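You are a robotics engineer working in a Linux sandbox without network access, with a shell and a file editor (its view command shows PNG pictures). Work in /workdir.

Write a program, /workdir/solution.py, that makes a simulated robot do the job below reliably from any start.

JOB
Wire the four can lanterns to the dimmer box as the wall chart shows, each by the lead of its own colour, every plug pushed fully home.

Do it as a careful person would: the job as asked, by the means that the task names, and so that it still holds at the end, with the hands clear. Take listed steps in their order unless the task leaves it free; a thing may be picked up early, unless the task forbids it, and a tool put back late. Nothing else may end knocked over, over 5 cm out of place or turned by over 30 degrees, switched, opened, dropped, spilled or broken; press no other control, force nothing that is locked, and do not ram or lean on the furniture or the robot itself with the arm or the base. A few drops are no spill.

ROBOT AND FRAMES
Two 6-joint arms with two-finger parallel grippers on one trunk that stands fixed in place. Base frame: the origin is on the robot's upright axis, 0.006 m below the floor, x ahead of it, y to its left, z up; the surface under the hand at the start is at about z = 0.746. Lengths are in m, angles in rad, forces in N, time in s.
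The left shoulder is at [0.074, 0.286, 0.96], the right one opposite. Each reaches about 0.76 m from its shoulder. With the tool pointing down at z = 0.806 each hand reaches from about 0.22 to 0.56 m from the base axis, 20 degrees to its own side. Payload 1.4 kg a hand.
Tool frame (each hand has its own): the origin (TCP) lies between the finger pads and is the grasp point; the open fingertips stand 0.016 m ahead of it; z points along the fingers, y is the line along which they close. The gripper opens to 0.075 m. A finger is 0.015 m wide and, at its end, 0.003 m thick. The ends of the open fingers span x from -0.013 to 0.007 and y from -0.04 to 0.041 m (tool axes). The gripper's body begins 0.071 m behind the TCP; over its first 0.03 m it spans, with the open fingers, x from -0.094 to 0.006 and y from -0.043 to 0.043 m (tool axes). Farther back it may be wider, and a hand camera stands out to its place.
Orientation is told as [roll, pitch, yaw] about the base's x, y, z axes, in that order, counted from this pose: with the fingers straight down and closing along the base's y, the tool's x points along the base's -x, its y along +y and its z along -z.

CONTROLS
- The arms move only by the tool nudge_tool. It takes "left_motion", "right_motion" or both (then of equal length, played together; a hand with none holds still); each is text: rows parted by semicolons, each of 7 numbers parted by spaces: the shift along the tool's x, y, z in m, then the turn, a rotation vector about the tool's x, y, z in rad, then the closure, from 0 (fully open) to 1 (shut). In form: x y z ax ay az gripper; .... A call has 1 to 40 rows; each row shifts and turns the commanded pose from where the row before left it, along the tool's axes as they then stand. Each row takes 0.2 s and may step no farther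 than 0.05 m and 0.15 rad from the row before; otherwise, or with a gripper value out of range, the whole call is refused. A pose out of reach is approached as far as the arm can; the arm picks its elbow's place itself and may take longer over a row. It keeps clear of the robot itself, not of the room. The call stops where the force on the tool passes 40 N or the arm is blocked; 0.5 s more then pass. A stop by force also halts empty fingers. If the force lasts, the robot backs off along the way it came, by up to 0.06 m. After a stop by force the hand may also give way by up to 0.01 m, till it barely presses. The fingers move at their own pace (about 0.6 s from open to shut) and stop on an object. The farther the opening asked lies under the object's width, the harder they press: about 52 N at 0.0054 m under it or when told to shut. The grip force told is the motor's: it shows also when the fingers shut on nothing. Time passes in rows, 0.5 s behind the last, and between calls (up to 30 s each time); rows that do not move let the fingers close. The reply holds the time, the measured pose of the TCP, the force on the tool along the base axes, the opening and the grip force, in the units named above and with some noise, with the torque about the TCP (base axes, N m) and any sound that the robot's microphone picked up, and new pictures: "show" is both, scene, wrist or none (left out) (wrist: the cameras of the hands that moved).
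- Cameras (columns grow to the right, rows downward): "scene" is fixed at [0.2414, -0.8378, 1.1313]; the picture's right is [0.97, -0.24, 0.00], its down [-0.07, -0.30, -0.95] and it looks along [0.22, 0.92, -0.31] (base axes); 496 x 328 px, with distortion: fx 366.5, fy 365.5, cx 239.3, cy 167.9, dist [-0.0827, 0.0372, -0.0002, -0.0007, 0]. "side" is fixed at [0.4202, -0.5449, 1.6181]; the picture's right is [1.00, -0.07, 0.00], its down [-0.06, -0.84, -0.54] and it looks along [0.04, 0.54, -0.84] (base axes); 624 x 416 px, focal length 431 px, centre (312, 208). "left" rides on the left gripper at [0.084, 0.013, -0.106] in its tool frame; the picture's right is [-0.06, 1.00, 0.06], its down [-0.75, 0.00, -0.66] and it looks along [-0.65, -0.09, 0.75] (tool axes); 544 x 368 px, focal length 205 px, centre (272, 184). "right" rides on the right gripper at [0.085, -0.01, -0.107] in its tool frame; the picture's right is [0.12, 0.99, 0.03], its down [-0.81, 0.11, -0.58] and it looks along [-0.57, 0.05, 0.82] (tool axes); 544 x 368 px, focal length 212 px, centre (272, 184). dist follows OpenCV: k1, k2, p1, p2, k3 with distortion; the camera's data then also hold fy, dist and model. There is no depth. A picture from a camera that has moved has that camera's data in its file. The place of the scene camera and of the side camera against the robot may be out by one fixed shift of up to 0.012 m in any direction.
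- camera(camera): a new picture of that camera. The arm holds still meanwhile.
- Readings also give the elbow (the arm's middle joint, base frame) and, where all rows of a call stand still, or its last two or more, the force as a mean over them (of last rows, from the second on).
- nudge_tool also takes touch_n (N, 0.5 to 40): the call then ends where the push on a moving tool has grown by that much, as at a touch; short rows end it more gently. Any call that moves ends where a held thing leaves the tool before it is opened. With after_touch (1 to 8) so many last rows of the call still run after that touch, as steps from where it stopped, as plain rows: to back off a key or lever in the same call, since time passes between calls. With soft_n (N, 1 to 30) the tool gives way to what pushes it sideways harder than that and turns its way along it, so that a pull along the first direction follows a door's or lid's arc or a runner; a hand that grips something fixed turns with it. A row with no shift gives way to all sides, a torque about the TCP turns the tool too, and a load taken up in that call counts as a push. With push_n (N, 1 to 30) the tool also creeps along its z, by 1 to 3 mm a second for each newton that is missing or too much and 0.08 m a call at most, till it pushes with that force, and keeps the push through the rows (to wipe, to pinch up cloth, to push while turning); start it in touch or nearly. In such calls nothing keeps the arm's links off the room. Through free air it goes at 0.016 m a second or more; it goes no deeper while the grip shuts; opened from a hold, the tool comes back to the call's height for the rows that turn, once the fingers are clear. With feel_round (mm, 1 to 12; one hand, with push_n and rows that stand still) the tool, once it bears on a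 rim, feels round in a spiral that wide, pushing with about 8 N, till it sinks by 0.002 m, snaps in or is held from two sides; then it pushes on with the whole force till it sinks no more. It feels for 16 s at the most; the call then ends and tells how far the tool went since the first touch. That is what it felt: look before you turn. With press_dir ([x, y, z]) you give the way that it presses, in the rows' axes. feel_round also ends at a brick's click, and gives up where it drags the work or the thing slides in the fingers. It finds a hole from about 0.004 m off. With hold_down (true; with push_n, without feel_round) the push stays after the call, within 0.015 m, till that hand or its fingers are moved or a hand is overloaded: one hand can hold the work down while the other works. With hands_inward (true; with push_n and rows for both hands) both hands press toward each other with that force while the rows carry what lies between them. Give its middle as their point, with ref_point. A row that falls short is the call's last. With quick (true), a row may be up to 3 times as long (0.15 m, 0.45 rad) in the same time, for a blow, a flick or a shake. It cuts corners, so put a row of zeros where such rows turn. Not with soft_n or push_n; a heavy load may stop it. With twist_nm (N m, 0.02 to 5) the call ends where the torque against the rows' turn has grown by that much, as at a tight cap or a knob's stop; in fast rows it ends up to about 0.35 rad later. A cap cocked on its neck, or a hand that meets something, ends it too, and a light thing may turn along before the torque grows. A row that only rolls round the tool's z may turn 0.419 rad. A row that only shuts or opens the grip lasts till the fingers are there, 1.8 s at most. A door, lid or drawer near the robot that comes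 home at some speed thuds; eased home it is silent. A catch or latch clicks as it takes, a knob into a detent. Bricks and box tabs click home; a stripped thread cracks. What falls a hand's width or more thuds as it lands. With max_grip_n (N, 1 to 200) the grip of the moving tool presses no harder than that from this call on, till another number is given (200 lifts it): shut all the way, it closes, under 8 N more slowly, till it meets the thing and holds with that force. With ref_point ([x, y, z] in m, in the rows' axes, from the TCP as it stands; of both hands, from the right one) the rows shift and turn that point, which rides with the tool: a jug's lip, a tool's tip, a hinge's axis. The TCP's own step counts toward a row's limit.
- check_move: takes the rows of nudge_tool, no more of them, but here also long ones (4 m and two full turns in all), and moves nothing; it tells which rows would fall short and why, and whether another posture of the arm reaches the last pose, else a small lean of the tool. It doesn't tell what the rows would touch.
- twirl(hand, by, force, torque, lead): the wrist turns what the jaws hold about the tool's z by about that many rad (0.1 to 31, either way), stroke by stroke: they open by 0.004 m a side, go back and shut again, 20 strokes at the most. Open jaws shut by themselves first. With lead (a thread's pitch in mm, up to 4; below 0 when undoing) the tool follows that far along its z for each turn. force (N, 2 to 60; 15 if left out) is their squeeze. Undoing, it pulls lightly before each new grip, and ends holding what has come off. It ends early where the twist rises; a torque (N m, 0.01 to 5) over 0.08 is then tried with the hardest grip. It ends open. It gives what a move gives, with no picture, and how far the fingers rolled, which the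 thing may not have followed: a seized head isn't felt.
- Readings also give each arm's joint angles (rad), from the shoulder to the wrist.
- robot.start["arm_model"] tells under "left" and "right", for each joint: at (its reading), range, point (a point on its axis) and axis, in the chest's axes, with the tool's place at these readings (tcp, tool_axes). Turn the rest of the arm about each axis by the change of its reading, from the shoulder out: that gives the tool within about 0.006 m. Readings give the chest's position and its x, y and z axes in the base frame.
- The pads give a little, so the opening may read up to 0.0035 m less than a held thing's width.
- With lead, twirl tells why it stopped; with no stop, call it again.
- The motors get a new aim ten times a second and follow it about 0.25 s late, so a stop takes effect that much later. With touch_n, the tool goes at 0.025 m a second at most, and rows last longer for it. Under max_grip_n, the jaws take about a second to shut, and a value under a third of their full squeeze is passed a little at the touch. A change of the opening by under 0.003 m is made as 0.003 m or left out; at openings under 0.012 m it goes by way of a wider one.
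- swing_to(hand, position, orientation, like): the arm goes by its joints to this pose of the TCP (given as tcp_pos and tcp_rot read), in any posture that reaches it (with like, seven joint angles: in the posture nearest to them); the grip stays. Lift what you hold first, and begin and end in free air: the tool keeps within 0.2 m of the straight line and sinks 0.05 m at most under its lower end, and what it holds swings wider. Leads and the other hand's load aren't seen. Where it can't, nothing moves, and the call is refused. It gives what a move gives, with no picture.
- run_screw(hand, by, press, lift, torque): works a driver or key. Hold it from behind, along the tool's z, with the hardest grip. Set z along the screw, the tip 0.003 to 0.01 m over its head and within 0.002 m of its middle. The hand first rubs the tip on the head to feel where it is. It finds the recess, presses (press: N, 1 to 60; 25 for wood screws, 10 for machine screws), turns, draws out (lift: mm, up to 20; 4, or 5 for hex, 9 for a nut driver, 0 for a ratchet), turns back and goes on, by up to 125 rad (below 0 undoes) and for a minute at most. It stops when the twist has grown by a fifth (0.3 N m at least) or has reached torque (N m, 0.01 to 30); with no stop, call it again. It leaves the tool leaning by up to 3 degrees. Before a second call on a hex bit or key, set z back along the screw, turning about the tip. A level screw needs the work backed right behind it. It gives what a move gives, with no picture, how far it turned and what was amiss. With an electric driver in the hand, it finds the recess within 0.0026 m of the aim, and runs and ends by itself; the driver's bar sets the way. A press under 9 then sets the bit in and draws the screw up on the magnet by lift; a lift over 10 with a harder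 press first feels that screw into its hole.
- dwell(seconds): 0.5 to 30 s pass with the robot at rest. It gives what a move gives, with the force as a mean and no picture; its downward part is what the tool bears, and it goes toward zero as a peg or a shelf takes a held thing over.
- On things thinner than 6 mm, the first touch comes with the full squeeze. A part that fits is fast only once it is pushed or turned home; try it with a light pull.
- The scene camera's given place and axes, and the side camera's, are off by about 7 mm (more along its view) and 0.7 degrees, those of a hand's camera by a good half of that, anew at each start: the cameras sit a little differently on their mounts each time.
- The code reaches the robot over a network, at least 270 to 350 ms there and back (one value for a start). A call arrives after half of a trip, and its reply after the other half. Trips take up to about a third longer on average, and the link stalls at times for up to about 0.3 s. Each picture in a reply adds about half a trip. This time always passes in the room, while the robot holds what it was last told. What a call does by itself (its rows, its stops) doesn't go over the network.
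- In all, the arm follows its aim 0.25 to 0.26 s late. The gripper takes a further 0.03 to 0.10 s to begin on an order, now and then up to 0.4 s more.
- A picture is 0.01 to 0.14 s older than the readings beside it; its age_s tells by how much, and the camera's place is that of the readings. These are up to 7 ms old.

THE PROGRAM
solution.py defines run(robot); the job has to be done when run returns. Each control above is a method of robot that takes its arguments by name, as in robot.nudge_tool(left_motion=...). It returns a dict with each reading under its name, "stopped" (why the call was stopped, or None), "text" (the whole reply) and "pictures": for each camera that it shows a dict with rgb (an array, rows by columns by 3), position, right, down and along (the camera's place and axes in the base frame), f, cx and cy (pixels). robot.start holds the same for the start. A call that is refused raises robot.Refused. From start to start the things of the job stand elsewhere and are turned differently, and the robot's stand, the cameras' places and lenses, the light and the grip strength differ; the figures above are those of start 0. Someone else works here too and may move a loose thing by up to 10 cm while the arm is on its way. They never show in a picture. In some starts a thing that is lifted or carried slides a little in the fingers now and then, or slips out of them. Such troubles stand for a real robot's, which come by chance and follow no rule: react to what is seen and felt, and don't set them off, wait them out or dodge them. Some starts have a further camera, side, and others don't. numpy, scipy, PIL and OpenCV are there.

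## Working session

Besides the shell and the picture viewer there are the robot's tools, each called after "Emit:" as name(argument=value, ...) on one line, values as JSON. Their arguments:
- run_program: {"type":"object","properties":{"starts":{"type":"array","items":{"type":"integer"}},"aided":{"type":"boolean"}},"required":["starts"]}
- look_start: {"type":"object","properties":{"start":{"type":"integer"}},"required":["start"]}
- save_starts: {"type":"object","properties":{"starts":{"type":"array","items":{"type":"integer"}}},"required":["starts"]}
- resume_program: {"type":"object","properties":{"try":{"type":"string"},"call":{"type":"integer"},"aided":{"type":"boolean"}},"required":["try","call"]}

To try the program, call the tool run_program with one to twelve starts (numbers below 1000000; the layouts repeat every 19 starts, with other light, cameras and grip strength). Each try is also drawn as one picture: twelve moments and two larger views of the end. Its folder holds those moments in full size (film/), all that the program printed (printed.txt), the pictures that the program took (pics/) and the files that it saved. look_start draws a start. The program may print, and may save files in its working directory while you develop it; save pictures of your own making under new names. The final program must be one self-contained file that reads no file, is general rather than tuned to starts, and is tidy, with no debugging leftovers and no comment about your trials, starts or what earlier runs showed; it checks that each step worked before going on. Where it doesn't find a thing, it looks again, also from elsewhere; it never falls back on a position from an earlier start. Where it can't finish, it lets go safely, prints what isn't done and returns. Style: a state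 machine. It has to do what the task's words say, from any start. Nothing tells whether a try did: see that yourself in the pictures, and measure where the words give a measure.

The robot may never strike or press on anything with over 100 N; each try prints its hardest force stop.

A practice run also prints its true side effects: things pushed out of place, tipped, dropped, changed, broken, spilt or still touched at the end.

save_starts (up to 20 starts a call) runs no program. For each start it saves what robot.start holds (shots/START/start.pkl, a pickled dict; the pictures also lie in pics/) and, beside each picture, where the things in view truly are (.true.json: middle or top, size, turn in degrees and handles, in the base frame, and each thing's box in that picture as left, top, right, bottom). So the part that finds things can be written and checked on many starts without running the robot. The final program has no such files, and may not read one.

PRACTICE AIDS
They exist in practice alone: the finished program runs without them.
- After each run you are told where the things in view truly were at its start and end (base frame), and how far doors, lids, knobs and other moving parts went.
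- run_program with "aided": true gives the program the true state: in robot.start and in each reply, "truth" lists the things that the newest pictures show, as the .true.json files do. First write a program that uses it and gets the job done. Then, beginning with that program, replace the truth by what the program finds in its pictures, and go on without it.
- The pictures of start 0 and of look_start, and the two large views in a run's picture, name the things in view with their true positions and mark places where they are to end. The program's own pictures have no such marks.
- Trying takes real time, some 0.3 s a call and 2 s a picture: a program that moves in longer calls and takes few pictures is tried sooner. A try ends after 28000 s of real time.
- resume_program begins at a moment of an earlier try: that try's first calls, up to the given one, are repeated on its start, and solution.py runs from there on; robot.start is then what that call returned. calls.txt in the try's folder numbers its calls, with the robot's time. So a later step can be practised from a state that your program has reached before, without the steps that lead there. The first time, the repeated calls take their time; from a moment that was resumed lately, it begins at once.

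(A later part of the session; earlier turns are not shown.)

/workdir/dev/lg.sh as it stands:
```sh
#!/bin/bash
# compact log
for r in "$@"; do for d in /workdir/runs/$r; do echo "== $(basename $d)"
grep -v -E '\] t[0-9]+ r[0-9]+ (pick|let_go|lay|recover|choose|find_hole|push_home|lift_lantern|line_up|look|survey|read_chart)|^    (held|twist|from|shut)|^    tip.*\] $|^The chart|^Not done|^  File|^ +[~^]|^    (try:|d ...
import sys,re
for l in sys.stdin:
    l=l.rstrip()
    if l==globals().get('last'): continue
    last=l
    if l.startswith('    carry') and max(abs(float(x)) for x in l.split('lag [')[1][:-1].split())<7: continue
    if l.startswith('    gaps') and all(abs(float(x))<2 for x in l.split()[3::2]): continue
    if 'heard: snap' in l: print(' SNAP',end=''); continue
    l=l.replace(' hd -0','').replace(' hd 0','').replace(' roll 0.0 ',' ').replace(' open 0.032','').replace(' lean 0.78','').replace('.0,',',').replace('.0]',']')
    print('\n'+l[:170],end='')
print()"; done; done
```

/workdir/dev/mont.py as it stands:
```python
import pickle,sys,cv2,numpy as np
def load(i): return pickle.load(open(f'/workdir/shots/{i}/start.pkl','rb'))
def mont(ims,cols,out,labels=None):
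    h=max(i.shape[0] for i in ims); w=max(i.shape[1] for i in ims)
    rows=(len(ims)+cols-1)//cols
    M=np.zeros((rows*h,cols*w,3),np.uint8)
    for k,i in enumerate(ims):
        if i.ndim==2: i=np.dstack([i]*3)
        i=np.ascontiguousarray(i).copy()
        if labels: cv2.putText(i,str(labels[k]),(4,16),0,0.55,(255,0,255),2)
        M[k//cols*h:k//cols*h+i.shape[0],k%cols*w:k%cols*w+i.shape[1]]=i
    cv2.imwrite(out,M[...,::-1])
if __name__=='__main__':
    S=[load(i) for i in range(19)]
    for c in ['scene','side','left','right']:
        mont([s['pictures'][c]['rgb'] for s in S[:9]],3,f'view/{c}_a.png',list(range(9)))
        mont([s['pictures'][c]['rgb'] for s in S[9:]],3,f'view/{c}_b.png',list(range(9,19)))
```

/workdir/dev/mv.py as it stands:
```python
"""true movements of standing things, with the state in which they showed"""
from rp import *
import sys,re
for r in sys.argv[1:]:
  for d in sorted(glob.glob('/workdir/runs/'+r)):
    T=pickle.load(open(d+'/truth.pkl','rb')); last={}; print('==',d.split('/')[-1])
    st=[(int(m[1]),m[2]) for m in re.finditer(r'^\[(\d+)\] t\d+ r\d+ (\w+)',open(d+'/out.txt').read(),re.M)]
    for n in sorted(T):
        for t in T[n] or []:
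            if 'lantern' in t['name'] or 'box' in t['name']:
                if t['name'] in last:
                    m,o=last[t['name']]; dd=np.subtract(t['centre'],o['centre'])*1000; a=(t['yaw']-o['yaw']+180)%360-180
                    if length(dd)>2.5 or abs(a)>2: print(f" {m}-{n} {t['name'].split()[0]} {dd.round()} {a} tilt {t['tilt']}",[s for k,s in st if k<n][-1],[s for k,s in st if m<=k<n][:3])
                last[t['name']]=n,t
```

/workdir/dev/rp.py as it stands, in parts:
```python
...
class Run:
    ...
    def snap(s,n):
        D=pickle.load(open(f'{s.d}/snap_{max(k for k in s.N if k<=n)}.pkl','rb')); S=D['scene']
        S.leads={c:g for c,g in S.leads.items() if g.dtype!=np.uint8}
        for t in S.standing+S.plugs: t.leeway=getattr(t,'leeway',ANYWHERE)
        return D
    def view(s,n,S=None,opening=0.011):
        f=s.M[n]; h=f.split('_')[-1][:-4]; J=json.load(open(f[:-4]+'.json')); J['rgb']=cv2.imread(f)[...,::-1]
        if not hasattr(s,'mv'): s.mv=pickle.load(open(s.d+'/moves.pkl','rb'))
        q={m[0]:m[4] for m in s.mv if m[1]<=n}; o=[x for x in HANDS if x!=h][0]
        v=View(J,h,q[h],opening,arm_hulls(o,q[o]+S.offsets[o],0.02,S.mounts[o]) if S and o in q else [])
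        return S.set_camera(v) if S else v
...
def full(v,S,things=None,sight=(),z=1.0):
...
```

View /workdir/view/a.png

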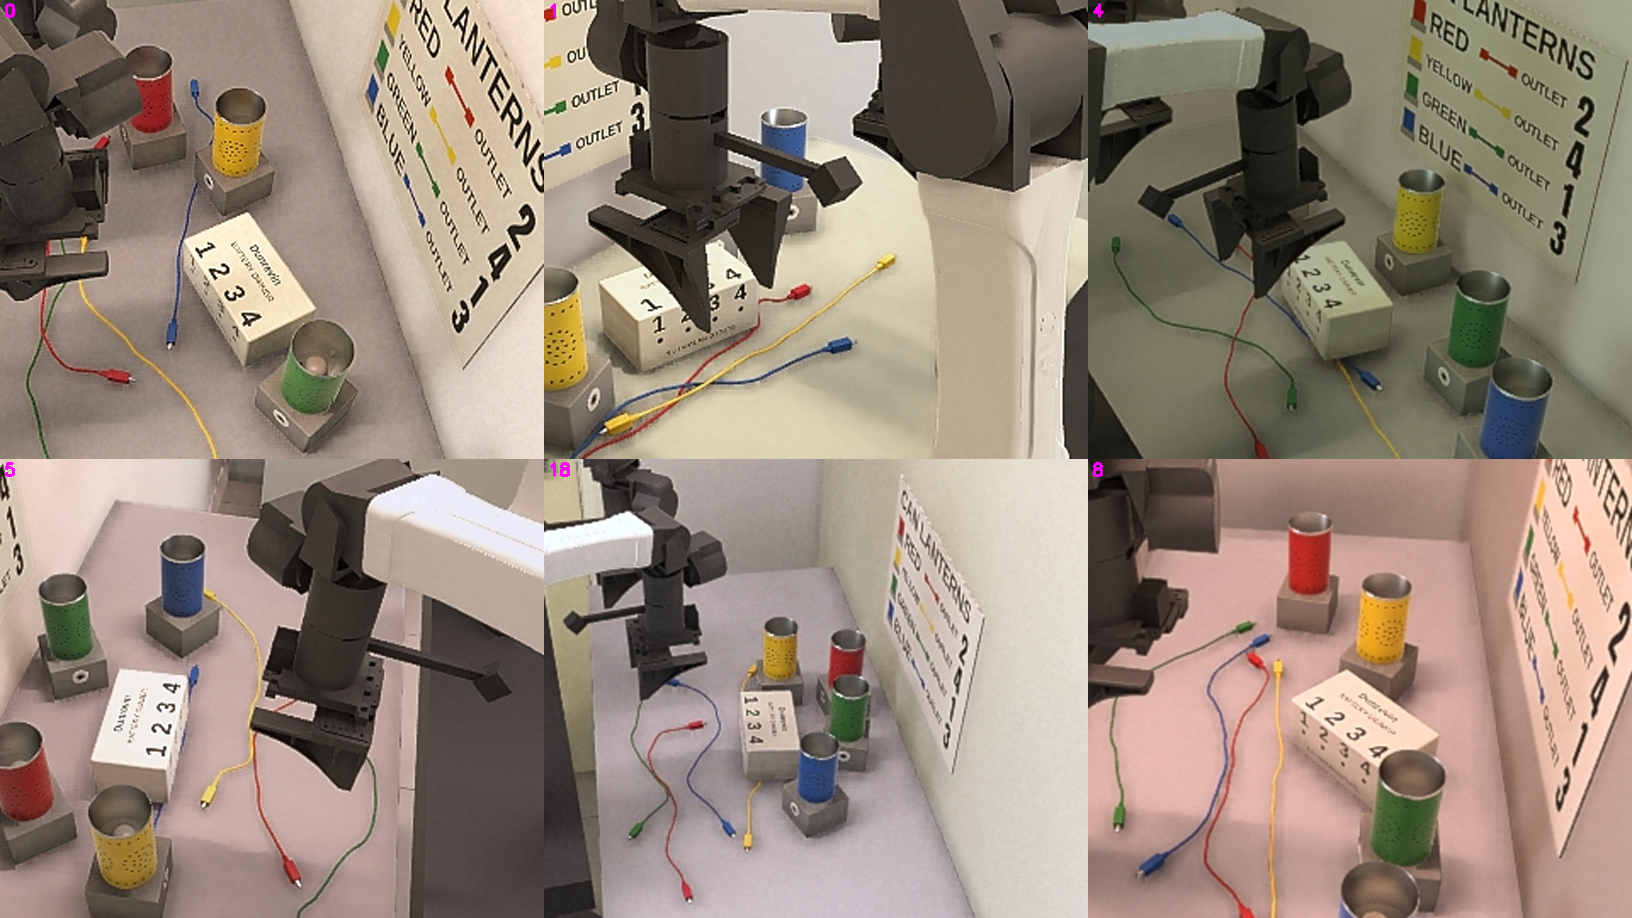

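```bash
cd /workdir; dev/lg.sh '037_start198' '037_start202' | cut -c1-140; cd dev && python3 mv.py 037_start198 037_start202 | cut -c1-90
```

```text
== 037_start198

 => 57 left red lantern [457 233] -5 -> ([472, 233], 19) cost 1.08 lean 0.80 hd -60 open 0.075
LIFT_LANTERN: the left arm stopped: stopped in row 7 (left hand): the held thing left the tool; the commanded pose is now the measured one
    update 6 ['red [ 8.3 -5.1] 2'] False
 => 83 left red lantern [465 226] -3 -> ([465, 226], 21) cost 1.50 lean 0.80 hd -60 open 0.075
    carry [91] lag [ 2.7 -1.6  9.4]
    update 6 ['red [-5.1  7.2] -0'] False
 => 109 right green plug [366 187] 43 -> gB cost 0.90 SNAP
 => 152 right blue plug [396 157] 53 -> bB cost 1.20 SNAP
 => 198 right green plug [ 288 -207] -56 -> gL cost 1.21 lean 0.70 SNAP
    update 6 ['green [ 6.4 -0.4] -3'] False
 => 247 right yellow plug [ 493 -359] -81 -> yB cost 1.30
    update 6 ['box [ 0.6 13.7] 3'] False
    gaps 6 gB -1.2 bB 2.8 gL 0.9 yB 4.4
    gaps 12 gB 0.3 bB 0.5 gL 0.7 yB 4.6
 => 316 right yellow plug [ 590 -105] 59 -> yB cost 0.43 lean 0.86 open 0.022
[316] t770 r1251 regrip SNAP
    update 6 ['yellow [ 0.8 14.2] 7', 'green [4.9 1.5] -8', 'box [2.1 2.3] -6'] False
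    gaps 6 gB -2.1 bB inf gL 0.9 yB inf
    gaps 12 gB -1.6 bB inf gL 0.8 yB inf
    plugs 12 rryb of rrybb
    plugs 12 rryb of rryybb
 => 365 right blue plug [ 343 -272] -74 -> bL cost 1.24
    update 1 ['blue [5.4 4.2] -1'] False
    update 6 ['green [5.7 6.7] -5', 'blue [17.6 71.4] 12', 'box [-7.2 16.3] 15'] True
    gaps 6 gB 0.2 gL -0.9 bL 3.5
    plugs 6 rry of rryyb
    gaps 12 gB -0.3 gL 0.9 bL 4.9
    plugs 12 rry of rryyb
 => 436 right blue lantern [ 595 -301] 56 -> ([595, -331], 56) cost 6.51 lean 0.80 hd -15 open 0.075
    update 6 ['green [0.3 0.8] -6'] False
    gaps 6 gB 0.5 gL 0.6 bL 5.5
    plugs 6 rryy of rryyb
    gaps 12 gB -0.2 gL 0.7 bL 5.0
    plugs 12 rry of rryyb
 => 476 right blue plug [ 562 -378] 54 -> bL cost 0.43 lean 0.86 open 0.022
[476] t1187 r1887 regrip SNAP
    plugs 6 rry of rryyb
    plugs 12 rry of rryyb
 => 519 right red plug [398 109] 134 -> ([340, 140], 116) cost 2.85 lean 0.20 open 0.021
PICK: the right arm does not reach that far
    plugs 6 rry of rryyb
    plugs 12 rry of rryyb
 => 552 left red plug [398 108] 133 -> ([340, 140], 116) cost 2.96 lean 0.50 hd 180 open 0.021
    gaps 6 gB 0.4 gL 0.7 bL 2.0
    plugs 6 rry of rryyb
    plugs 12 rry of rryyb
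 => 593 right yellow plug [426 106] 87 -> yL cost 1.05 lean 0.86 roll 0.25
    tip [614] [ 15.3 -27.5 -25.5] MISS
    update 1 ['yellow [9.9 1.6] 2'] False SNAP
    update 6 ['yellow [10.2  1. ] 1'] False
    gaps 6 gB 0.7 gL 0.7 bL 2.2 yL 0.9
    plugs 6 rr of rryb
    plugs 12 rr of rryb
 => 664 right red plug [343 148] 118 -> rL cost 1.13 roll 0.25 SNAP
    plugs 6 r of ryb
    plugs 12 r of ryb
 => 719 right red plug [ 424 -193] -72 -> rB cost 0.46
PICK: the red plug is not held well
    gaps 6 gB 0.5 gL 0.8 bL 2.3 yL 1.4 rL 1.4
    plugs 6 r of ryb
    plugs 12 r of ryb
 => 760 right red plug [ 424 -193] -72 -> rB cost 0.95
PICK: the red plug is not held well
    gaps 6 gB 0.3 gL 0.8 bL 2.4 yL 1.5 rL 1.1
    plugs 6 r of ryb
    plugs 12 r of ryb
 => 801 right red plug [ 425 -191] -70 -> rB cost 1.44
PICK: the red plug is not held well
    gaps 6 gB 0.9 gL 0.7 bL 2.3 yL 1.4 rL 1.4
    plugs 6 r of ryb
    plugs 12 r of ryb
[842] t2147 r3029 finish
== 037_start202

 => 58 left yellow lantern [500  83] 9 -> ([500, 38], 9) cost 7.09 lean 0.80 hd -90 open 0.075
    update 6 ['yellow [-3.9 11.3] -1'] False
 => 84 right green plug [243 106] 74 -> gB cost 1.02 SNAP
 => 129 right green plug [ 220 -338] -88 -> gL cost 0.54 lean 0.70 SNAP
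 => 175 right green lantern [ 505 -275] 13 -> ([635, -15], -36) cost 2.81 lean 1.00 hd 45 open 0.075
    carry [184] lag [ -4.4  -0.5 -12.8]
 => 202 right yellow plug [ 390 -233] -115 -> ([440, -360], -73) cost 1.48 lean 0.20 hd 180
    gaps 6 gB -0.4 gL 3.5
 => 230 right red plug [ 333 -382] -48 -> rB cost 1.22 SNAP
 => 273 right yellow plug [ 443 -363] -78 -> yB cost 1.29 SNAP
    gaps 6 gB -0.2 gL 2.7 rB -0.3 yB -0.0
 => 317 left blue plug [372 290] 59 -> ([380, 240], 75) cost 2.10 lean 0.50
    gaps 6 gB -0.0 gL 2.2 rB 0.0 yB -0.2
 => 344 right blue plug [381 244] 37 -> bB cost 1.00 lean 0.86 SNAP
 => 394 right blue plug [ 359 -122] -145 -> ([300, -60], 113) cost 1.31 lean 0.20 hd 180
    gaps 6 gB 0.1 gL 4.0 rB -0.1 yB -0.5 bB -0.2
 => 437 left blue plug [290 -68] 169 -> ([260, 120], 154) cost 1.47 lean 0.10 hd 180
    gaps 6 gB -0.2 gL 3.5 rB -0.1 yB 0.0 bB -0.3
 => 480 right blue plug [258 111] 138 -> bL cost 0.46 SNAP
    gaps 6 gB 0.2 gL 4.8 rB -0.2 yB -0.1 bB -0.0 bL 0.6
 => 536 right yellow piece [416  30] 66 -> ([360, -20], 52) cost 2.26
    gaps 6 gB 0.0 gL 2.0 rB -0.2 yB -0.2 bB -0.1 bL -0.4
 => 563 right yellow plug [389  17] 56 -> yL cost 0.26
    update 1 ['yellow [-7.2 -1.4] 3'] False
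    tip [584] [ 10.4 -22.1 -30.5] MISS
    update 1 ['yellow [9.2 3.6] -4'] False
    update 1 ['yellow [-6.2 -0.5] 2'] False
    tip [600] [ 10.1 -20.1 -29.3] MISS
    update 1 ['yellow [11.5  3.8] -5'] False
    update 1 ['yellow [-6.9 -2.3] -0'] False
    update 1 ['yellow [-6.6 -1.4] 0'] False
    tip [616] [  1.6 -31.4 -24. ] MISS
BACK_OFF: the yellow plug does not find its socket
    update 6 ['yellow [8.3 0.7] -3'] False
 => 641 left yellow plug [383  23] 32 -> yL cost 0.24
    tip [671] [ 18.9   1.4 -23.3] MISS
    update 1 ['yellow [-9.  -3.1] 1'] False
    tip [686] [ 13.1  19.3 -15.4] MISS
    update 1 ['yellow [-12.2  -5.5] -1'] False
    tip [701] [  7.3  12.3 -15. ] MISS
BACK_OFF: the yellow plug does not find its socket
 => 729 right yellow plug [383 112] 69 -> yL cost 0.69
PICK: the yellow plug sits too awry in the hand
 => 756 left yellow plug [384 112] 69 -> yL cost 0.96 lean 0.70 open 0.034 skew [ 0.   0.  -0.2]
    update 1 ['yellow [-6.8 -2.4] -0'] False
    update 6 ['red [37.   5.2] 59', 'yellow [72.6 10. ] -11', 'green [63.7 52.2] 47'] True
    gaps 6 gB 0.2 gL inf rB 0.0 yB -0.8 bB -0.1 bL 0.2 yL inf
    update 12 ['red [-3.8  3.8] -15', 'green [-48.2 -51. ] -82'] True
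    gaps 12 gB 0.1 gL 0.9 rB -0.1 yB 0.0 bB 0.1 bL 0.2 yL inf
 => 821 left red lantern [682 110] 21 -> ([652, 180], 21) cost 1.82 lean 1.15 hd -75 open 0.075
    update 1 ['red [-12.3 -11.9] -24'] True
LIFT_LANTERN: something has been moved
 => 840 left red lantern [670 100] -6 -> ([655, 170], -6) cost 2.37 lean 1.15 hd -60 open 0.075
LIFT_LANTERN: the left arm stopped: stopped in row 14 (left hand): the force on the tool passed its limit at 40 N (the readings are from aft
[846] t2078 r3501 finish
== 037_start198
 60-71 red [10. -8.  0.] 2.0 tilt 0 look ['recover', 'lower', 'let_go']
 86-97 red [-2.  6.  0.] 25.0 tilt 0 look ['lay', 'let_go', 'look']
 227-229 green [4. 0. 0.] 0.0 tilt 0 push_home []
 229-235 green [8. 0. 0.] 0.0 tilt 0 look ['let_go', 'look']
 281-283 dimmer [ 9. 21.  0.] 5.0 tilt 0 push_home []
 283-285 dimmer [ 9. 23.  0.] 7.0 tilt 0 push_home []
 329-331 dimmer [2. 5. 0.] 4.0 tilt 0 push_home []
 331-333 dimmer [ 3. 12.  0.] 8.0 tilt 0 push_home []
 331-333 yellow [1. 6. 0.] 7.0 tilt 0 push_home []
 333-339 green [4. 4. 0.] -8.0 tilt 0 look ['let_go', 'look']
 333-339 dimmer [ 5. 14.  0.] 7.0 tilt 0 look ['let_go', 'look']
 333-345 yellow [2. 9. 0.] 7.0 tilt 0 look ['let_go', 'look']
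 403-405 blue [11. 72.  0.] 16.0 tilt 0 push_home []
 403-405 green [ 5. 10.  0.] -16.0 tilt 0 push_home []
 439-450 blue [  1. -31.   0.] -4.0 tilt 0 look ['lay', 'let_go', 'look']
 611-621 yellow [5. 1. 0.] 2.0 tilt 0 line_up ['find_hole', 'back_off', 'line_up']
 632-644 yellow [12.  1.  0.] -1.0 tilt 0 look ['let_go', 'look']
== 037_start202
 61-72 yellow [ -8. -43.   0.] -2.0 tilt 0 look ['lay', 'let_go', 'look']
 157-163 green [3. 0. 0.] 1.0 tilt 0 look ['let_go', 'look']
 178-192 green [131. 260.   0.] -49.0 tilt 0 look ['lay', 'let_go', 'look']
 504-512 blue [3. 1. 0.] 0.0 tilt 0 look ['let_go', 'look']
 667-669 yellow [15.  5.  0.] 1.0 tilt 0 push_home []
 669-671 yellow [ 4. -1.  0.] -2.0 tilt 0 push_home []
 771-776 yellow [3. 3. 0.] -4.0 tilt 0 push_home ['find_hole', 'push_home']
 776-778 yellow [4. 2. 0.] -5.0 tilt 0 push_home []
 778-780 yellow [3. 1. 0.] -3.0 tilt 0 push_home []
 780-782 yellow [6. 4. 0.] -5.0 tilt 0 push_home []
 782-784 yellow [9. 5. 2.] -8.0 tilt 2 push_home []
 782-784 green [3. 1. 0.] -4.0 tilt 0 push_home []
 784-786 yellow [ 9. -1. -1.] 5.0 tilt 1 push_home []
 784-786 red [ 1. -1.  0.] 3.0 tilt 0 push_home []
 784-786 green [ 4. -1.  0.] -6.0 tilt 0 push_home []
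 786-788 yellow [9. 2. 0.] 4.0 tilt 0 push_home []
 786-788 red [ 4. -4.  0.] 6.0 tilt 0 push_home []
 786-788 green [3. 0. 0.] -6.0 tilt 0 push_home []
 788-790 yellow [21. 10.  0.] -2.0 tilt 0 push_home []
 788-790 red [21.  1.  0.] 0.0 tilt 0 push_home []
 788-790 green [6. 0. 0.] -11.0 tilt 0 push_home []
```

```bash
cd /workdir && cat > dev/seg.sh <<'E'
#!/bin/bash
# seg.sh run from to : raw log between two call numbers
python3 - "$@" <<'P'
import sys,re,glob
f=glob.glob('/workdir/runs/'+sys.argv[1])[0]+'/out.txt'; a,b=map(int,sys.argv[2:4]); n=0
for l in open(f):
    m=re.search(r'\[(\d+)\]',l)
    if m: n=int(m[1])
    if a<=n<=b: print(re.sub(' +',' ',l.rstrip())[:150],end='\n' if not l.startswith('    twist') else '')
P
E
chmod +x dev/seg.sh; dev/seg.sh 037_start198 247 287; dev/seg.sh 037_start198 316 335;  dev/seg.sh 037_start198 365 407; dev/seg.sh 037_start202 563 600
```

```text
[247] t596 r919 choose
 => 247 right yellow plug [ 493 -359] -81 -> yB cost 1.30 lean 0.78 hd -0 roll 0.0 open 0.032
[247] t596 r919 pick
 shut [252] [0.7] w 0.0103
 held [254] -0.4 1.7 w 0.0103
[254] t610 r935 line_up
 carry [261] lag [-0.9 0.1 -0.4]
 held [262] -0.8 1.1 w 0.0103
 held [264] -0.4 0.6 w 0.0103
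 held [266] -0.6 1.7 w 0.0103
 from [-4.7 0.7 5.1]
[266] t630 r999 find_hole
 tip [268] [4.6 0.4 0.1]
 twist [4.5 3.5] d [ 1.2 0.1 -0.5] F [-6.3 3.1 3.9] tip [269] [ 5.8 0.5 -0.4]
[269] t645 r1035 push_home
 twist [6. 7.5] d [ 0.9 0.3 -0.8] F [-8.2 3.4 8. ] tip [271] [ 4. -0.1 -0.2]
 twist [ 9. 12.] d [ 0.6 0.6 -3.6] F [-9.2 2.3 11.1] tip [273] [ 3.6 -0.5 -3. ]
 twist [11. 15.] d [ 0.2 0.7 -2.1] F [-14.8 3.2 15.5] tip [275] [ 3.1 -0.5 -4.4]
 twist [14. 18.] d [ 0.4 0.6 -0.5] F [-16.1 2.8 19.7] tip [277] [ 2.7 -0.7 -4.6]
 twist [17. 21.] d [ 0.7 0.4 -0.8] F [-20.3 2.8 22.7] tip [279] [ 2.8 -0.6 -4.7]
 twist [20. 21.] d [1.2 0.3 0.5] F [-23.3 2.6 23.5] tip [281] [ 3.1 -0.6 -4.9]
 twist [23. 19.] d [25.4 1.4 2.7] F [-12.6 1.7 11.6] tip [283] [16.1 3.7 -4.6]
 twist [26. 16.] d [31.3 2.9 3. ] F [-12.1 0.8 4.1] tip [285] [33.2 10.2 -4.8]
[285] t689 r1182 let_go
[316] t770 r1251 choose
 => 316 right yellow plug [ 590 -105] 59 -> yB cost 0.43 lean 0.86 hd -0 roll 0.0 open 0.022
[316] t770 r1251 regrip
 shut [321] [1.3] w 0.0104
[321] t781 r1260 push_home
 twist [6. 7.5] d [ 0.9 1.1 -1.2] F [-9.1 4.2 9.4] tip [323] [ 4.2 -0.1 -3.8]
 twist [ 9. 12.] d [ 1.2 1.1 -1.3] F [-11.9 4.8 13.6] tip [325] [ 4.4 -0.4 -3.9]
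 twist [11. 15.] d [ 1.2 0.6 -1. ] F [-12.6 3. 16.9] tip [327] [ 5. -0.5 -4.1]
 twist [14. 18.] d [ 1.3 0.4 -1.3] F [-16.9 3.2 20.3] tip [329] [ 5.6 -0.5 -5. ]
 twist [17. 21.] d [ 9. -2.1 -0.6] F [-16.3 2.5 21.4] tip [331] [ 8.7 -0. -4.8]
 ! 332 heard: snap
 twist [20. 21.] d [20.4 -3.4 -0.2] F [-14. 1.3 16.8] twist [23. 19.] d [22.1 -2.5 0.4] F [-17.8 1.6 16.3][334] t821 r1407 let_go
[365] t904 r1481 choose
 => 365 right blue plug [ 343 -272] -74 -> bL cost 1.24 lean 0.78 hd -0 roll 0.0 open 0.032
[365] t904 r1481 pick
 shut [370] [-0.1] w 0.0103
 held [372] -0.6 2.9 w 0.0103
[372] t920 r1497 line_up
 carry [381] lag [ 2.1 1.3 -1.2]
 held [382] 0.0 0.0 w 0.0103
 held [384] -2.0 -1.1 w 0.0103
 update 1 ['blue [5.4 4.2] -1'] False
 held [386] -0.8 2.3 w 0.0103
 from [-12. 2.3 7. ]
[386] t944 r1562 find_hole
 tip [388] [2.1 1.9 0.5]
 twist [4.5 3.5] d [ 1. 0.7 -0.6] F [-4.7 4.4 3.7] tip [389] [ 3.2 2.5 -0.1]
[389] t958 r1591 push_home
 twist [6. 7.5] d [ 1.2 0.3 -1.2] F [-5.8 4.8 8. ] tip [391] [ 4.4 -0.1 -0. ]
 twist [ 9. 12.] d [ 1.1 0.8 -4.1] F [-8.3 4.4 11.7] tip [393] [ 5.9 -0.2 -3.9]
 twist [11. 15.] d [ 0.7 1. -1.5] F [-12.2 3.8 14.8] tip [395] [ 6.9 -0.3 -5.3]
 twist [14. 18.] d [ 1. 0.9 -0.6] F [-14.3 4.4 18.3] tip [397] [ 7.9 -0.5 -5.6]
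 twist [17. 21.] d [ 1.3 1. -0.6] F [-16.9 2.7 22. ] tip [399] [13.1 -1.6 -5.6]
 twist [20. 21.] d [ 1.5 0.5 -0.2] F [-19.6 2.8 22.5] tip [401] [14.3 -1.6 -5.6]
 twist [23. 19.] d [ 2. -0. 1.] F [-23.4 4.1 19. ] tip [403] [15.9 -1.6 -5.7]
 twist [26. 16.] d [59.4 26.6 0.8] F [-7.6 1.8 5.7] tip [405] [75.6 28.6 -6.3]
[405] t1001 r1716 let_go
[563] t1368 r2125 choose
 => 563 right yellow plug [389 17] 56 -> yL cost 0.26 lean 0.78 hd -0 roll 0.0 open 0.032
[563] t1368 r2125 pick
 shut [568] [-0.4] w 0.0115
 held [570] 0.0 2.9 w 0.0115
[570] t1383 r2140 line_up
 carry [574] lag [-0.9 -0.2 -1.5]
 held [575] 0.0 0.0 w 0.0115
 update 1 ['yellow [-7.2 -1.4] 3'] False
 held [577] 0.4 -0.6 w 0.0115
 held [579] 0.2 2.9 w 0.0115
 from [0.6 2.8 6.9]
[579] t1396 r2171 find_hole
 tip [581] [16.6 1.6 5. ]
 twist [4.5 3.5] d [ 1.9 -10.4 -10.1] F [ 3.1 3. -2.8] tip [582] [18.4 -8.7 -5.1]
[582] t1411 r2216 push_home
 twist [6. 7.5] d [ -4.9 -16.4 -21.8] F [ 3.1 3.7 -2.7] tip [584] [ 10.4 -22.1 -30.5] MISS
[584] t1416 r2236 back_off
[587] t1428 r2264 line_up
 carry [590] lag [ 0.1 0. -1.4]
 update 1 ['yellow [9.2 3.6] -4'] False
 held [591] 0.8 0.0 w 0.0115
 update 1 ['yellow [-6.2 -0.5] 2'] False
 held [593] 0.4 -0.6 w 0.0115
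 held [595] -0.2 2.3 w 0.0115
 from [-1. 1.5 7.8]
[595] t1439 r2292 find_hole
 tip [597] [15.9 -0.1 3.9]
 twist [4.5 3.5] d [ 3.5 -9.6 -7.8] F [ 3.3 3.2 -2.2] tip [598] [19.4 -9.7 -3.9]
[598] t1454 r2336 push_home
 twist [6. 7.5] d [ -5.9 -17. -21.5] F [ 3.7 2.8 -2.9] tip [600] [ 10.1 -20.1 -29.3] MISS
[600] t1459 r2355 back_off
```

```bash
cd /workdir/dev && cat > t1.py <<'E'
from rp import *
import sys
ims=[];L=[]
for name,ns in (('037_start202',(575,577,579,593,595)),('037_start198',(609,))):
    R=Run(name); print([n for n in sorted(R.M) if ns[0]-12<n<ns[-1]+6])
    for n in ns:
        n=min(R.M,key=lambda m:abs(m-n)); S=R.snap(n)['scene']; v=R.view(n,S)
        ims.append(full(v,S)); L.append(n)
mont(ims,3,'/workdir/view/a.png',L)
E
python3 t1.py
```

```text
[566, 570, 575, 577, 579, 584, 591, 593, 595, 600]
[600, 607, 609, 611]
```

View /workdir/view/a.png

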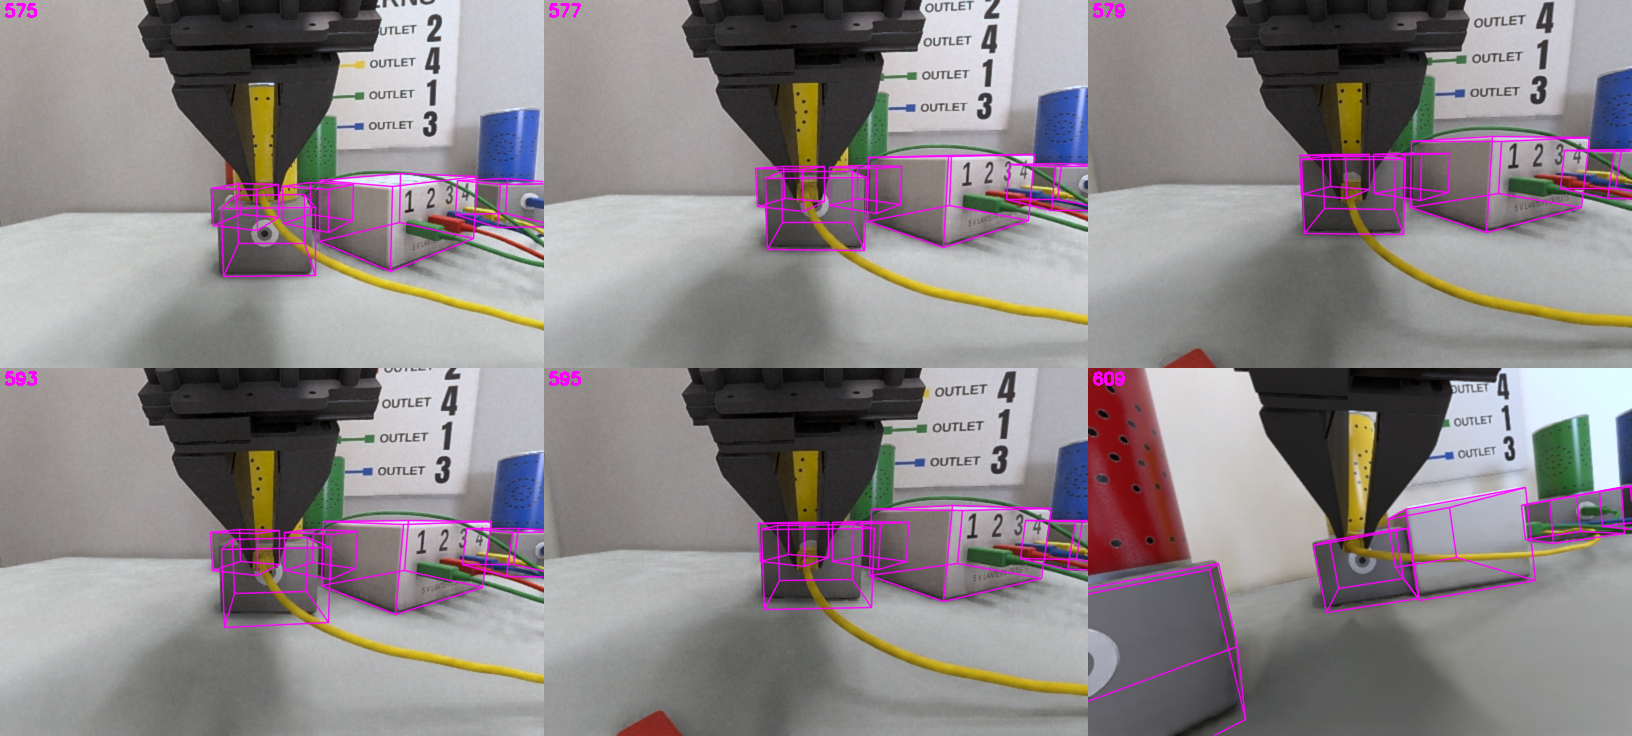

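```bash
cd /workdir/dev && cat tips.py && python3 tips.py '037*' | cut -c1-170
```

```text
import sys,glob,re
for d in sorted(glob.glob('/workdir/runs/'+sys.argv[1])):
    o=None
    for l in open(d+'/out.txt'):
        if l.startswith(' =>'): w=l.split(); hd=w[2][0]+' '+l.split('-> ')[1][:2]+' r'+l.split('roll ')[1].split()[0]; H=[]
        if l.startswith('    held'): H.append('/'.join(l.split()[2:4]))
        if l.startswith('    from'):
            if o: print(o)
            o=d[-3:]+' '+hd+' '+' '.join(H[-3:])+' from'+re.sub(r'\s+',' ',l[8:].rstrip()); n=0
        if l.startswith('    tip') and o:
            n+=1
            if n<3: o+=' '+re.sub(r'\s+',' ',l.split(']',1)[1].strip())
            if n==1: o+='@'+l.split()[1]
        if 'heard: snap' in l: o+=f' SNAP{n}'
    if o: print(o)
191 r gB r0.25 -1.6/0.6 -1.2/-1.1 -2.2/2.9 from [-5. -0.5 4.2] [ 2.9 -0.7 -1.3]@[104] [ 5.8 -1. -0.5] SNAP4
191 r yB r0.0 -1.0/1.1 -0.8/1.1 -1.0/1.7 from [-6.8 -1. 5.2] [ 4.1 -1.9 -0.6]@[148] [ 7. -2.1 0.7] SNAP3
191 r yL r0.5 0.0/0.0 -4.4/-0.6 -4.4/-0.6 from [-7.6 -0.5 1.7] [ 7.9 -0.4 -0.4]@[193] [13.9 -4.1 1.2] SNAP3
191 l rB r0.0 0.2/4.0 1.2/-1.1 0.2/2.9 from [-26.8 0.6 8.3]
191 l gL r-0.25 -1.2/0.0 -1.2/0.0 -1.2/0.6 from [-7.7 0.4 2. ] [ 4.6 1.1 -1.6]@[295] [ 6.5 1.6 -2.7] SNAP3
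191 l bB r0.0 -1.0/0.6 -0.8/0.6 -1.0/1.7 from [-6.2 0.9 5.7] [ 5. -2.2 0.2]@[339] [ 7. -2.5 1.1] SNAP3
191 l rL r-0.75 0.0/0.0 -1.2/1.1 -1.2/1.1 from [-5.5 -1. 4.9] [ 8.1 1.7 -0.2]@[384] [10.9 2.3 0.4] SNAP3
191 l rB r0.0 -8.0/-2.3 -0.4/0.0 -0.4/0.0 from [-7.1 1.4 12.9] [14.1 1.2 4.9]@[453] [13.6 -6.1 -3.8]
191 l rB r0.0 -7.8/-2.3 0.2/0.0 -7.6/-2.3 from [-5.6 3.2 0.8] [12.7 -0.4 3.6]@[468] [12.3 -8.3 -4.8]
191 l rB r0.0 -7.6/-2.3 2.2/-3.4 -1.8/0.6 from [-4.6 0.7 13.1] [12.6 -1.1 2.1]@[483] [12.2 -7.9 -5. ]
194 r yB r0.0 -1.2/0.0 -1.2/-1.1 -0.6/0.6 from [-7.7 0.2 7.6] [ 5.9 -1.5 -0.6]@[105] [ 8.2 -1.7 -0.5] SNAP2
194 r gB r0.0 -1.6/1.1 -1.4/0.0 -1.6/1.1 from [-5.4 -1.8 3.5] [3.2 0. 1.3]@[144] [ 5.3 -0.4 1.7] SNAP4
194 r gL r0.0 0.0/0.0 -1.8/-2.3 -1.0/1.1 from [-6.2 -0.2 6. ] [ 3.2 -1.7 -0.3]@[190] [ 4.4 -2.6 0.1] SNAP3
194 l rL r0.0 0.0/0.0 0.8/0.0 0.8/0.6 from [-8.2 -0.9 1.3] [ 0.1 -0.6 -0.1]@[238] [ 0.2 -2.7 -0.1] SNAP4
194 l rB r0.0 -0.6/1.7 -0.4/0.6 -0.4/0.6 from [-4.8 -0.9 5.1] [ 4.7 -0.2 -0.1]@[281] [ 5.7 0.2 -0.6] SNAP4
194 r bB r0.0 -1.6/0.0 -1.2/-0.6 -0.8/-2.9 from [-4.4 0.1 7.9] [ 7.4 -1.2 -0.1]@[327] [ 9.8 -1.3 0.5] SNAP4
194 r bL r0.0 -0.2/0.6 0.4/-4.0 1.6/-1.1 from [-6.8 -1.9 4.7] [ 4.2 -1.1 -3.7]@[401] [ 7.6 -2.6 -1.9] SNAP3
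194 r yL r0.0 -1.2/0.0 3.2/0.6 1.4/0.6 from [-25.1 12.4 46. ] [-15.6 8.8 45.7] MISS@[603] [-15.6 8.8 45.7] MISS
194 r yL r0.0 0.0/0.0 0.0/0.0 0.0/0.0 from [-20.5 -2.3 47. ] [-15.9 -3. 46.7] MISS@[614] [-15.9 -3. 46.7] MISS
194 r yL r0.0 0.8/0.0 0.4/0.0 0.0/0.0 from [-22. -7.6 45.6] [-17.3 -6.3 45.6] MISS@[626] [-17.3 -6.3 45.6] MISS
194 r yL r0.0 -0.4/0.0 -1.0/-0.6 -1.0/0.0 from [-22.6 26.3 -3.6] [ 0.8 24.2 -0.9] MISS@[725] [ 0.8 24.2 -0.9] MISS
194 r yL r0.0 -0.4/0.0 -0.8/0.6 -1.0/0.0 from [-15.2 15.6 0.2] [ 0.3 20.4 0.2] MISS@[736] [ 0.3 20.4 0.2] MISS
194 r yL r0.0 0.0/0.0 -0.4/0.0 -1.2/1.1 from [-8.9 1.9 6.2] [ 2.9 -2.9 1.3]@[747] [ 3.3 -3.1 2. ] SNAP5
195 r yL r0.0 1.2/0.6 0.0/0.0 -1.0/1.1 from [-6.7 -0.7 3.8] [2.8 0.7 2.4]@[156] [3.8 0.7 1.7] SNAP4
195 r yB r0.0 -0.6/1.7 -0.6/1.1 -0.6/1.1 from [-6.8 0.2 5.7] [4.1 0.9 0.4]@[201] [5.8 0.6 0.5] SNAP2
195 r gB r0.0 -1.6/1.1 -1.8/0.6 -1.8/0.0 from [-5. -0.9 5.5] [ 6.3 0.9 -0.7]@[242] [ 9. 0.6 -0.2] SNAP3
195 r rB r0.0 -1.0/2.9 -0.6/1.1 -0.6/1.1 from [-5.8 1. 5.7] [ 1.9 -0.2 -0.3]@[283] [ 3.8 -0.1 -0.1]
195 r bL r0.0 0.0/0.0 -0.6/1.7 -0.6/1.1 from [-9.8 -2.5 7.6] [1.7 0.1 1.3]@[358] [3.7 0.2 1.6] SNAP2
195 l bB r0.0 -8.0/0.6 -5.6/0.6 -6.2/4.6 from [-5.4 -1.4 4.5] [ 4.4 0.8 -3. ]@[400] [ 3.2 16.2 -20.5] MISS
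195 l bB r0.0 0.0/0.0 -0.2/-1.7 -5.2/0.6 from [-5.9 -0.1 4.3] [ 4.4 -1.9 -1.8]@[414] [ 3.1 13.8 -19.9] MISS
195 r gL r0.0 -0.8/-0.6 -1.2/1.1 -1.4/2.3 from [-6. 0.9 4.6] [ 5. 1.2 -1.1]@[498] [ 6.1 0.4 -0.6] SNAP5
195 r bB r0.0 -1.0/0.6 -1.0/0.6 -1.0/0.0 from [-7.2 -0. 4.6] [ 4.4 0.2 -0.1]@[603] [ 6.4 -0.2 0.3] SNAP3
195 l rL r0.0 0.0/0.0 0.6/0.0 1.0/-1.1 from [-7. 0.2 4.7] [-3.1 -1. 1.1]@[707] [-1.7 -1.3 2.3] SNAP4
196 r bB r0.0 -1.2/1.7 -0.6/-1.1 -0.4/-1.7 from [-3.9 -0.9 8.5] [ 5.5 -0. 1.8]@[139] [7.9 0.4 1.3] SNAP3
196 l rL r0.0 0.4/0.0 0.4/1.1 0.8/-0.6 from [-6.3 0.5 7. ] [ 3.5 -0.2 1.1]@[185] [ 3.8 -2. 1.1] SNAP2
196 r gB r0.0 -1.8/1.1 -1.6/0.6 -1.8/1.1 from [-5. 0.5 5.9] [ 5.3 0.8 -0.5]@[225] [ 7.5 1.4 -0.8] SNAP3
196 r gL r0.0 -0.2/0.6 -0.8/2.3 -0.8/1.7 from [-5. -0.8 4.1] [ 3.3 -0. -1.7]@[267] [ 5.6 -0.4 -1.1] SNAP4
196 r yL r0.5 2.6/0.0 -0.6/0.6 -0.6/0.6 from [-6.4 -0.9 3.7] [ 2.9 -1.5 -0.4]@[326] [ 5.7 -2.5 0.3] SNAP3
196 r yB r-0.25 -1.8/-0.6 -0.4/0.0 -0.6/1.1 from [-8. 1.2 3.3] [3.8 1. 0. ]@[371] [ 6.5 1.8 -0.3] SNAP3
196 r bL r0.0 0.0/0.0 -0.6/2.3 0.4/-1.1 from [-4.1 -0.5 8.4] [1.6 0.5 0.7]@[412] [2.7 0.5 1.3] SNAP4
196 r rB r0.0 -1.8/-0.6 -0.4/0.0 -1.0/1.7 from [-1.5 -0.2 5.1] [6.6 0.5 0.5]@[486] [9.2 0.6 0.4] SNAP4
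198 r gB r0.0 -1.2/0.6 -1.0/1.1 -1.2/1.1 from [-3. -1.2 4.7] [4.3 1.1 1.3]@[129] [4.7 0.5 1.4] SNAP3
198 r bB r0.0 -1.0/1.1 -0.8/0.6 -1.0/0.6 from [-4.5 -0.6 6. ] [ 4.5 -0. -0.1]@[173] [ 5.8 -0.1 -0.6] SNAP4
198 r gL r0.0 0.0/0.0 -1.6/-1.1 -0.8/1.1 from [-6.3 1. 5.8] [3. 1. 0.2]@[218] [4.2 0.6 1.1] SNAP6
198 r yB r0.0 -0.8/1.1 -0.4/0.6 -0.6/1.7 from [-4.7 0.7 5.1] [4.6 0.4 0.1]@[268] [ 5.8 0.5 -0.4] SNAP15
198 r bL r0.0 0.0/0.0 -2.0/-1.1 -0.8/2.3 from [-12. 2.3 7. ] [2.1 1.9 0.5]@[388] [ 3.2 2.5 -0.1] SNAP12
198 r yL r0.25 0.0/0.0 -1.0/0.0 -2.4/0.6 from [-4.7 0.1 2.9] [ 8.8 -1.6 -3.1]@[613] [ 15.3 -27.5 -25.5] MISS
198 r yL r0.25 0.0/0.0 -1.4/0.0 -1.2/-1.7 from [-5.5 1.9 7. ] [ 5.1 -3.3 -1.1]@[627] [ 8.1 -3.6 0.1] SNAP3
198 r rL r0.25 0.0/0.0 -0.6/-0.6 -1.0/1.7 from [-7.3 0.2 3.9] [ 4.7 -2. -0.8]@[684] [ 7.9 -2.7 0.3] SNAP2
202 r gB r0.0 -2.0/0.0 -2.0/0.0 -2.0/0.0 from [-3.8 -0.9 6.6] [ 7. -2. -0.2]@[102] [ 8.2 -2.1 -0.4] SNAP5
202 r gL r0.0 0.2/-0.6 -0.2/1.1 0.2/0.0 from [-6. 0.6 8.9] [ 3.4 -0.3 -0.1]@[150] [ 3.4 -1.7 0.4] SNAP4
202 r rB r0.0 -0.8/1.1 -1.0/1.1 -1.0/0.6 from [-4.8 -1.3 6.2] [6. 2.4 0.8]@[248] [6.5 1. 1.1] SNAP4
202 r yB r0.0 -0.6/1.1 -0.4/1.1 -0.4/0.6 from [-6.2 -1.2 7.3] [ 3.5 0.1 -0.1]@[294] [ 3.6 0.3 -0. ] SNAP3
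202 r bB r0.0 -2.2/2.3 -2.2/2.9 -1.2/-1.7 from [-4.2 -0.5 6.5] [ 8.1 0. -1.1]@[367] [ 9.6 -1.3 -1.8] SNAP5
202 r bL r0.0 -0.2/-0.6 0.4/-3.4 0.4/-3.4 from [-6.5 0. 7.1] [ 4.2 -0.6 -0.9]@[501] [ 6.1 -2.9 -1.1] SNAP2
202 r yL r0.0 0.0/0.0 0.4/-0.6 0.2/2.9 from [0.6 2.8 6.9] [16.6 1.6 5. ]@[581] [18.4 -8.7 -5.1]
202 r yL r0.0 0.8/0.0 0.4/-0.6 -0.2/2.3 from [-1. 1.5 7.8] [15.9 -0.1 3.9]@[597] [19.4 -9.7 -3.9]
202 r yL r0.0 0.4/0.0 0.6/-0.6 -0.2/2.3 from [1.1 0.1 4.1] [14.7 0.8 2.6]@[613] [21.1 -9.6 -1.6]
202 l yL r0.0 0.0/0.0 1.2/-0.6 0.4/4.6 from [-6.8 1. 5.7] [9. 1.6 2.7]@[658] [11.1 2. 2.8]
202 l yL r0.0 0.0/0.0 0.6/0.0 0.0/-1.1 from [-1.1 1.7 5. ] [15.9 -1.9 3. ]@[683] [24.7 3.4 2.3]
202 l yL r0.0 0.8/0.0 -0.8/-2.9 -0.2/0.0 from [-3.3 -0.6 5.3] [15.2 -2.2 4. ]@[698] [23.3 2.7 5. ]
202 l yL r0.0 0.0/0.0 0.2/-1.1 0.4/-2.3 from [2.2 4.1 5.2] [10.9 2.1 -3.2]@[773] [13.6 2.4 -3.1]
206 r bL r-0.25 0.0/0.0 -0.4/4.0 0.0/0.6 from [-6.6 0.1 5.5] [ 5.9 2. -1.6]@[113] [ 9.1 2.9 -2.3] SNAP3
206 l gL r-0.25 0.2/0.0 0.0/1.1 0.2/0.0 from [-6.7 0.5 1.6] [1.5 1.8 0.3]@[156] [ 3. 2.4 -0.1] SNAP3
206 r yB r-0.25 -0.8/1.1 -0.6/1.1 -0.6/0.6 from [-7.3 -0.8 4.9] [3.2 1.6 0.2]@[198] [5.1 1.1 0.9] SNAP3
206 r bB r0.0 -3.6/2.3 -2.8/-1.1 -3.6/1.7 from [-3.9 -0.4 5.8] [ 3.8 0.3 -0.5]@[238] [ 5.4 -0.6 0.5] SNAP4
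206 r gB r0.0 -0.4/1.1 -0.4/0.6 -0.4/0.6 from [-5. -0.7 5.4] [ 0.6 -0.4 -0.1]@[281] [ 2. -0.6 1.1] SNAP5
206 l rB r0.0 -1.8/0.0 -1.8/0.0 -1.8/-0.6 from [-6.5 0.7 4.8] [ 7.1 -0.7 -1.1]@[329] [10. -0.5 -1.4] SNAP3
206 r yL r0.5 0.0/0.0 0.8/-1.1 -0.4/-0.6 from [-4.3 -1.2 2.2] [ 2.6 -2.1 -0.8]@[401] [ 6. -3. -0.] SNAP2
206 l rL r0.0 0.0/0.0 -1.2/-0.6 -0.6/1.7 from [-6.4 -1.1 4.6] [ 5.1 -0.4 -0.1]@[473] [ 6.3 -0.6 0.2] SNAP3
208 r rB r0.0 -1.0/1.7 -1.0/1.7 -1.0/1.7 from [-6.1 -1.9 7. ] [ 5.4 0.4 -0.3]@[141] [7.7 0.1 0.6] SNAP3
208 r bB r0.0 -1.0/1.7 -1.4/-2.9 -1.0/1.7 from [-5.7 0.1 7.3] [ 4.4 -0.6 -1.9]@[186] [ 6. -0.7 -0.9]
208 l bB r0.0 2.4/0.0 2.4/0.0 2.0/0.6 from [-7.9 1.4 4.7] [9.7 2.9 0.4]@[262] [ 6.9 13.8 -15.6] MISS
208 l bB r0.0 1.0/0.0 -1.0/-1.1 2.4/0.0 from [-5.4 -0.8 4. ] [10. -0.4 1.1]@[274] [ 7.7 9.8 -17.5] MISS
208 r bB r0.0 1.0/0.0 0.8/-1.1 4.8/-5.2 from [-6. 1.4 7. ] [ 3.6 -0.7 1.6]@[361] [ 4.7 -0.4 2.3] SNAP4
208 r bL r0.0 0.0/0.0 0.6/0.0 0.0/1.1 from [-5.5 0.1 7.3] [ 4.1 1.3 -0.2]@[409] [5.5 0.7 0.4] SNAP2
208 r gB r0.25 -1.6/1.7 -1.4/0.0 -1.6/1.1 from [-9.6 0.1 6.2] [ 1.5 0.2 -0.7]@[449] [ 4. -0.2 0.5] SNAP3
208 l rL r0.0 0.0/0.0 -0.8/-0.6 -1.0/0.6 from [0.5 0.8 5.5] [ 9.7 0.2 -0.1]@[490] [10.6 -0.2 -0.2] SNAP4
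208 r yL r0.0 3.4/0.0 -2.0/-0.6 -1.6/-2.3 from [-9.2 4.4 8.2] [ 2.8 -2.9 -1.7]@[535] [ 4.7 -3.6 -0.9] SNAP4
```

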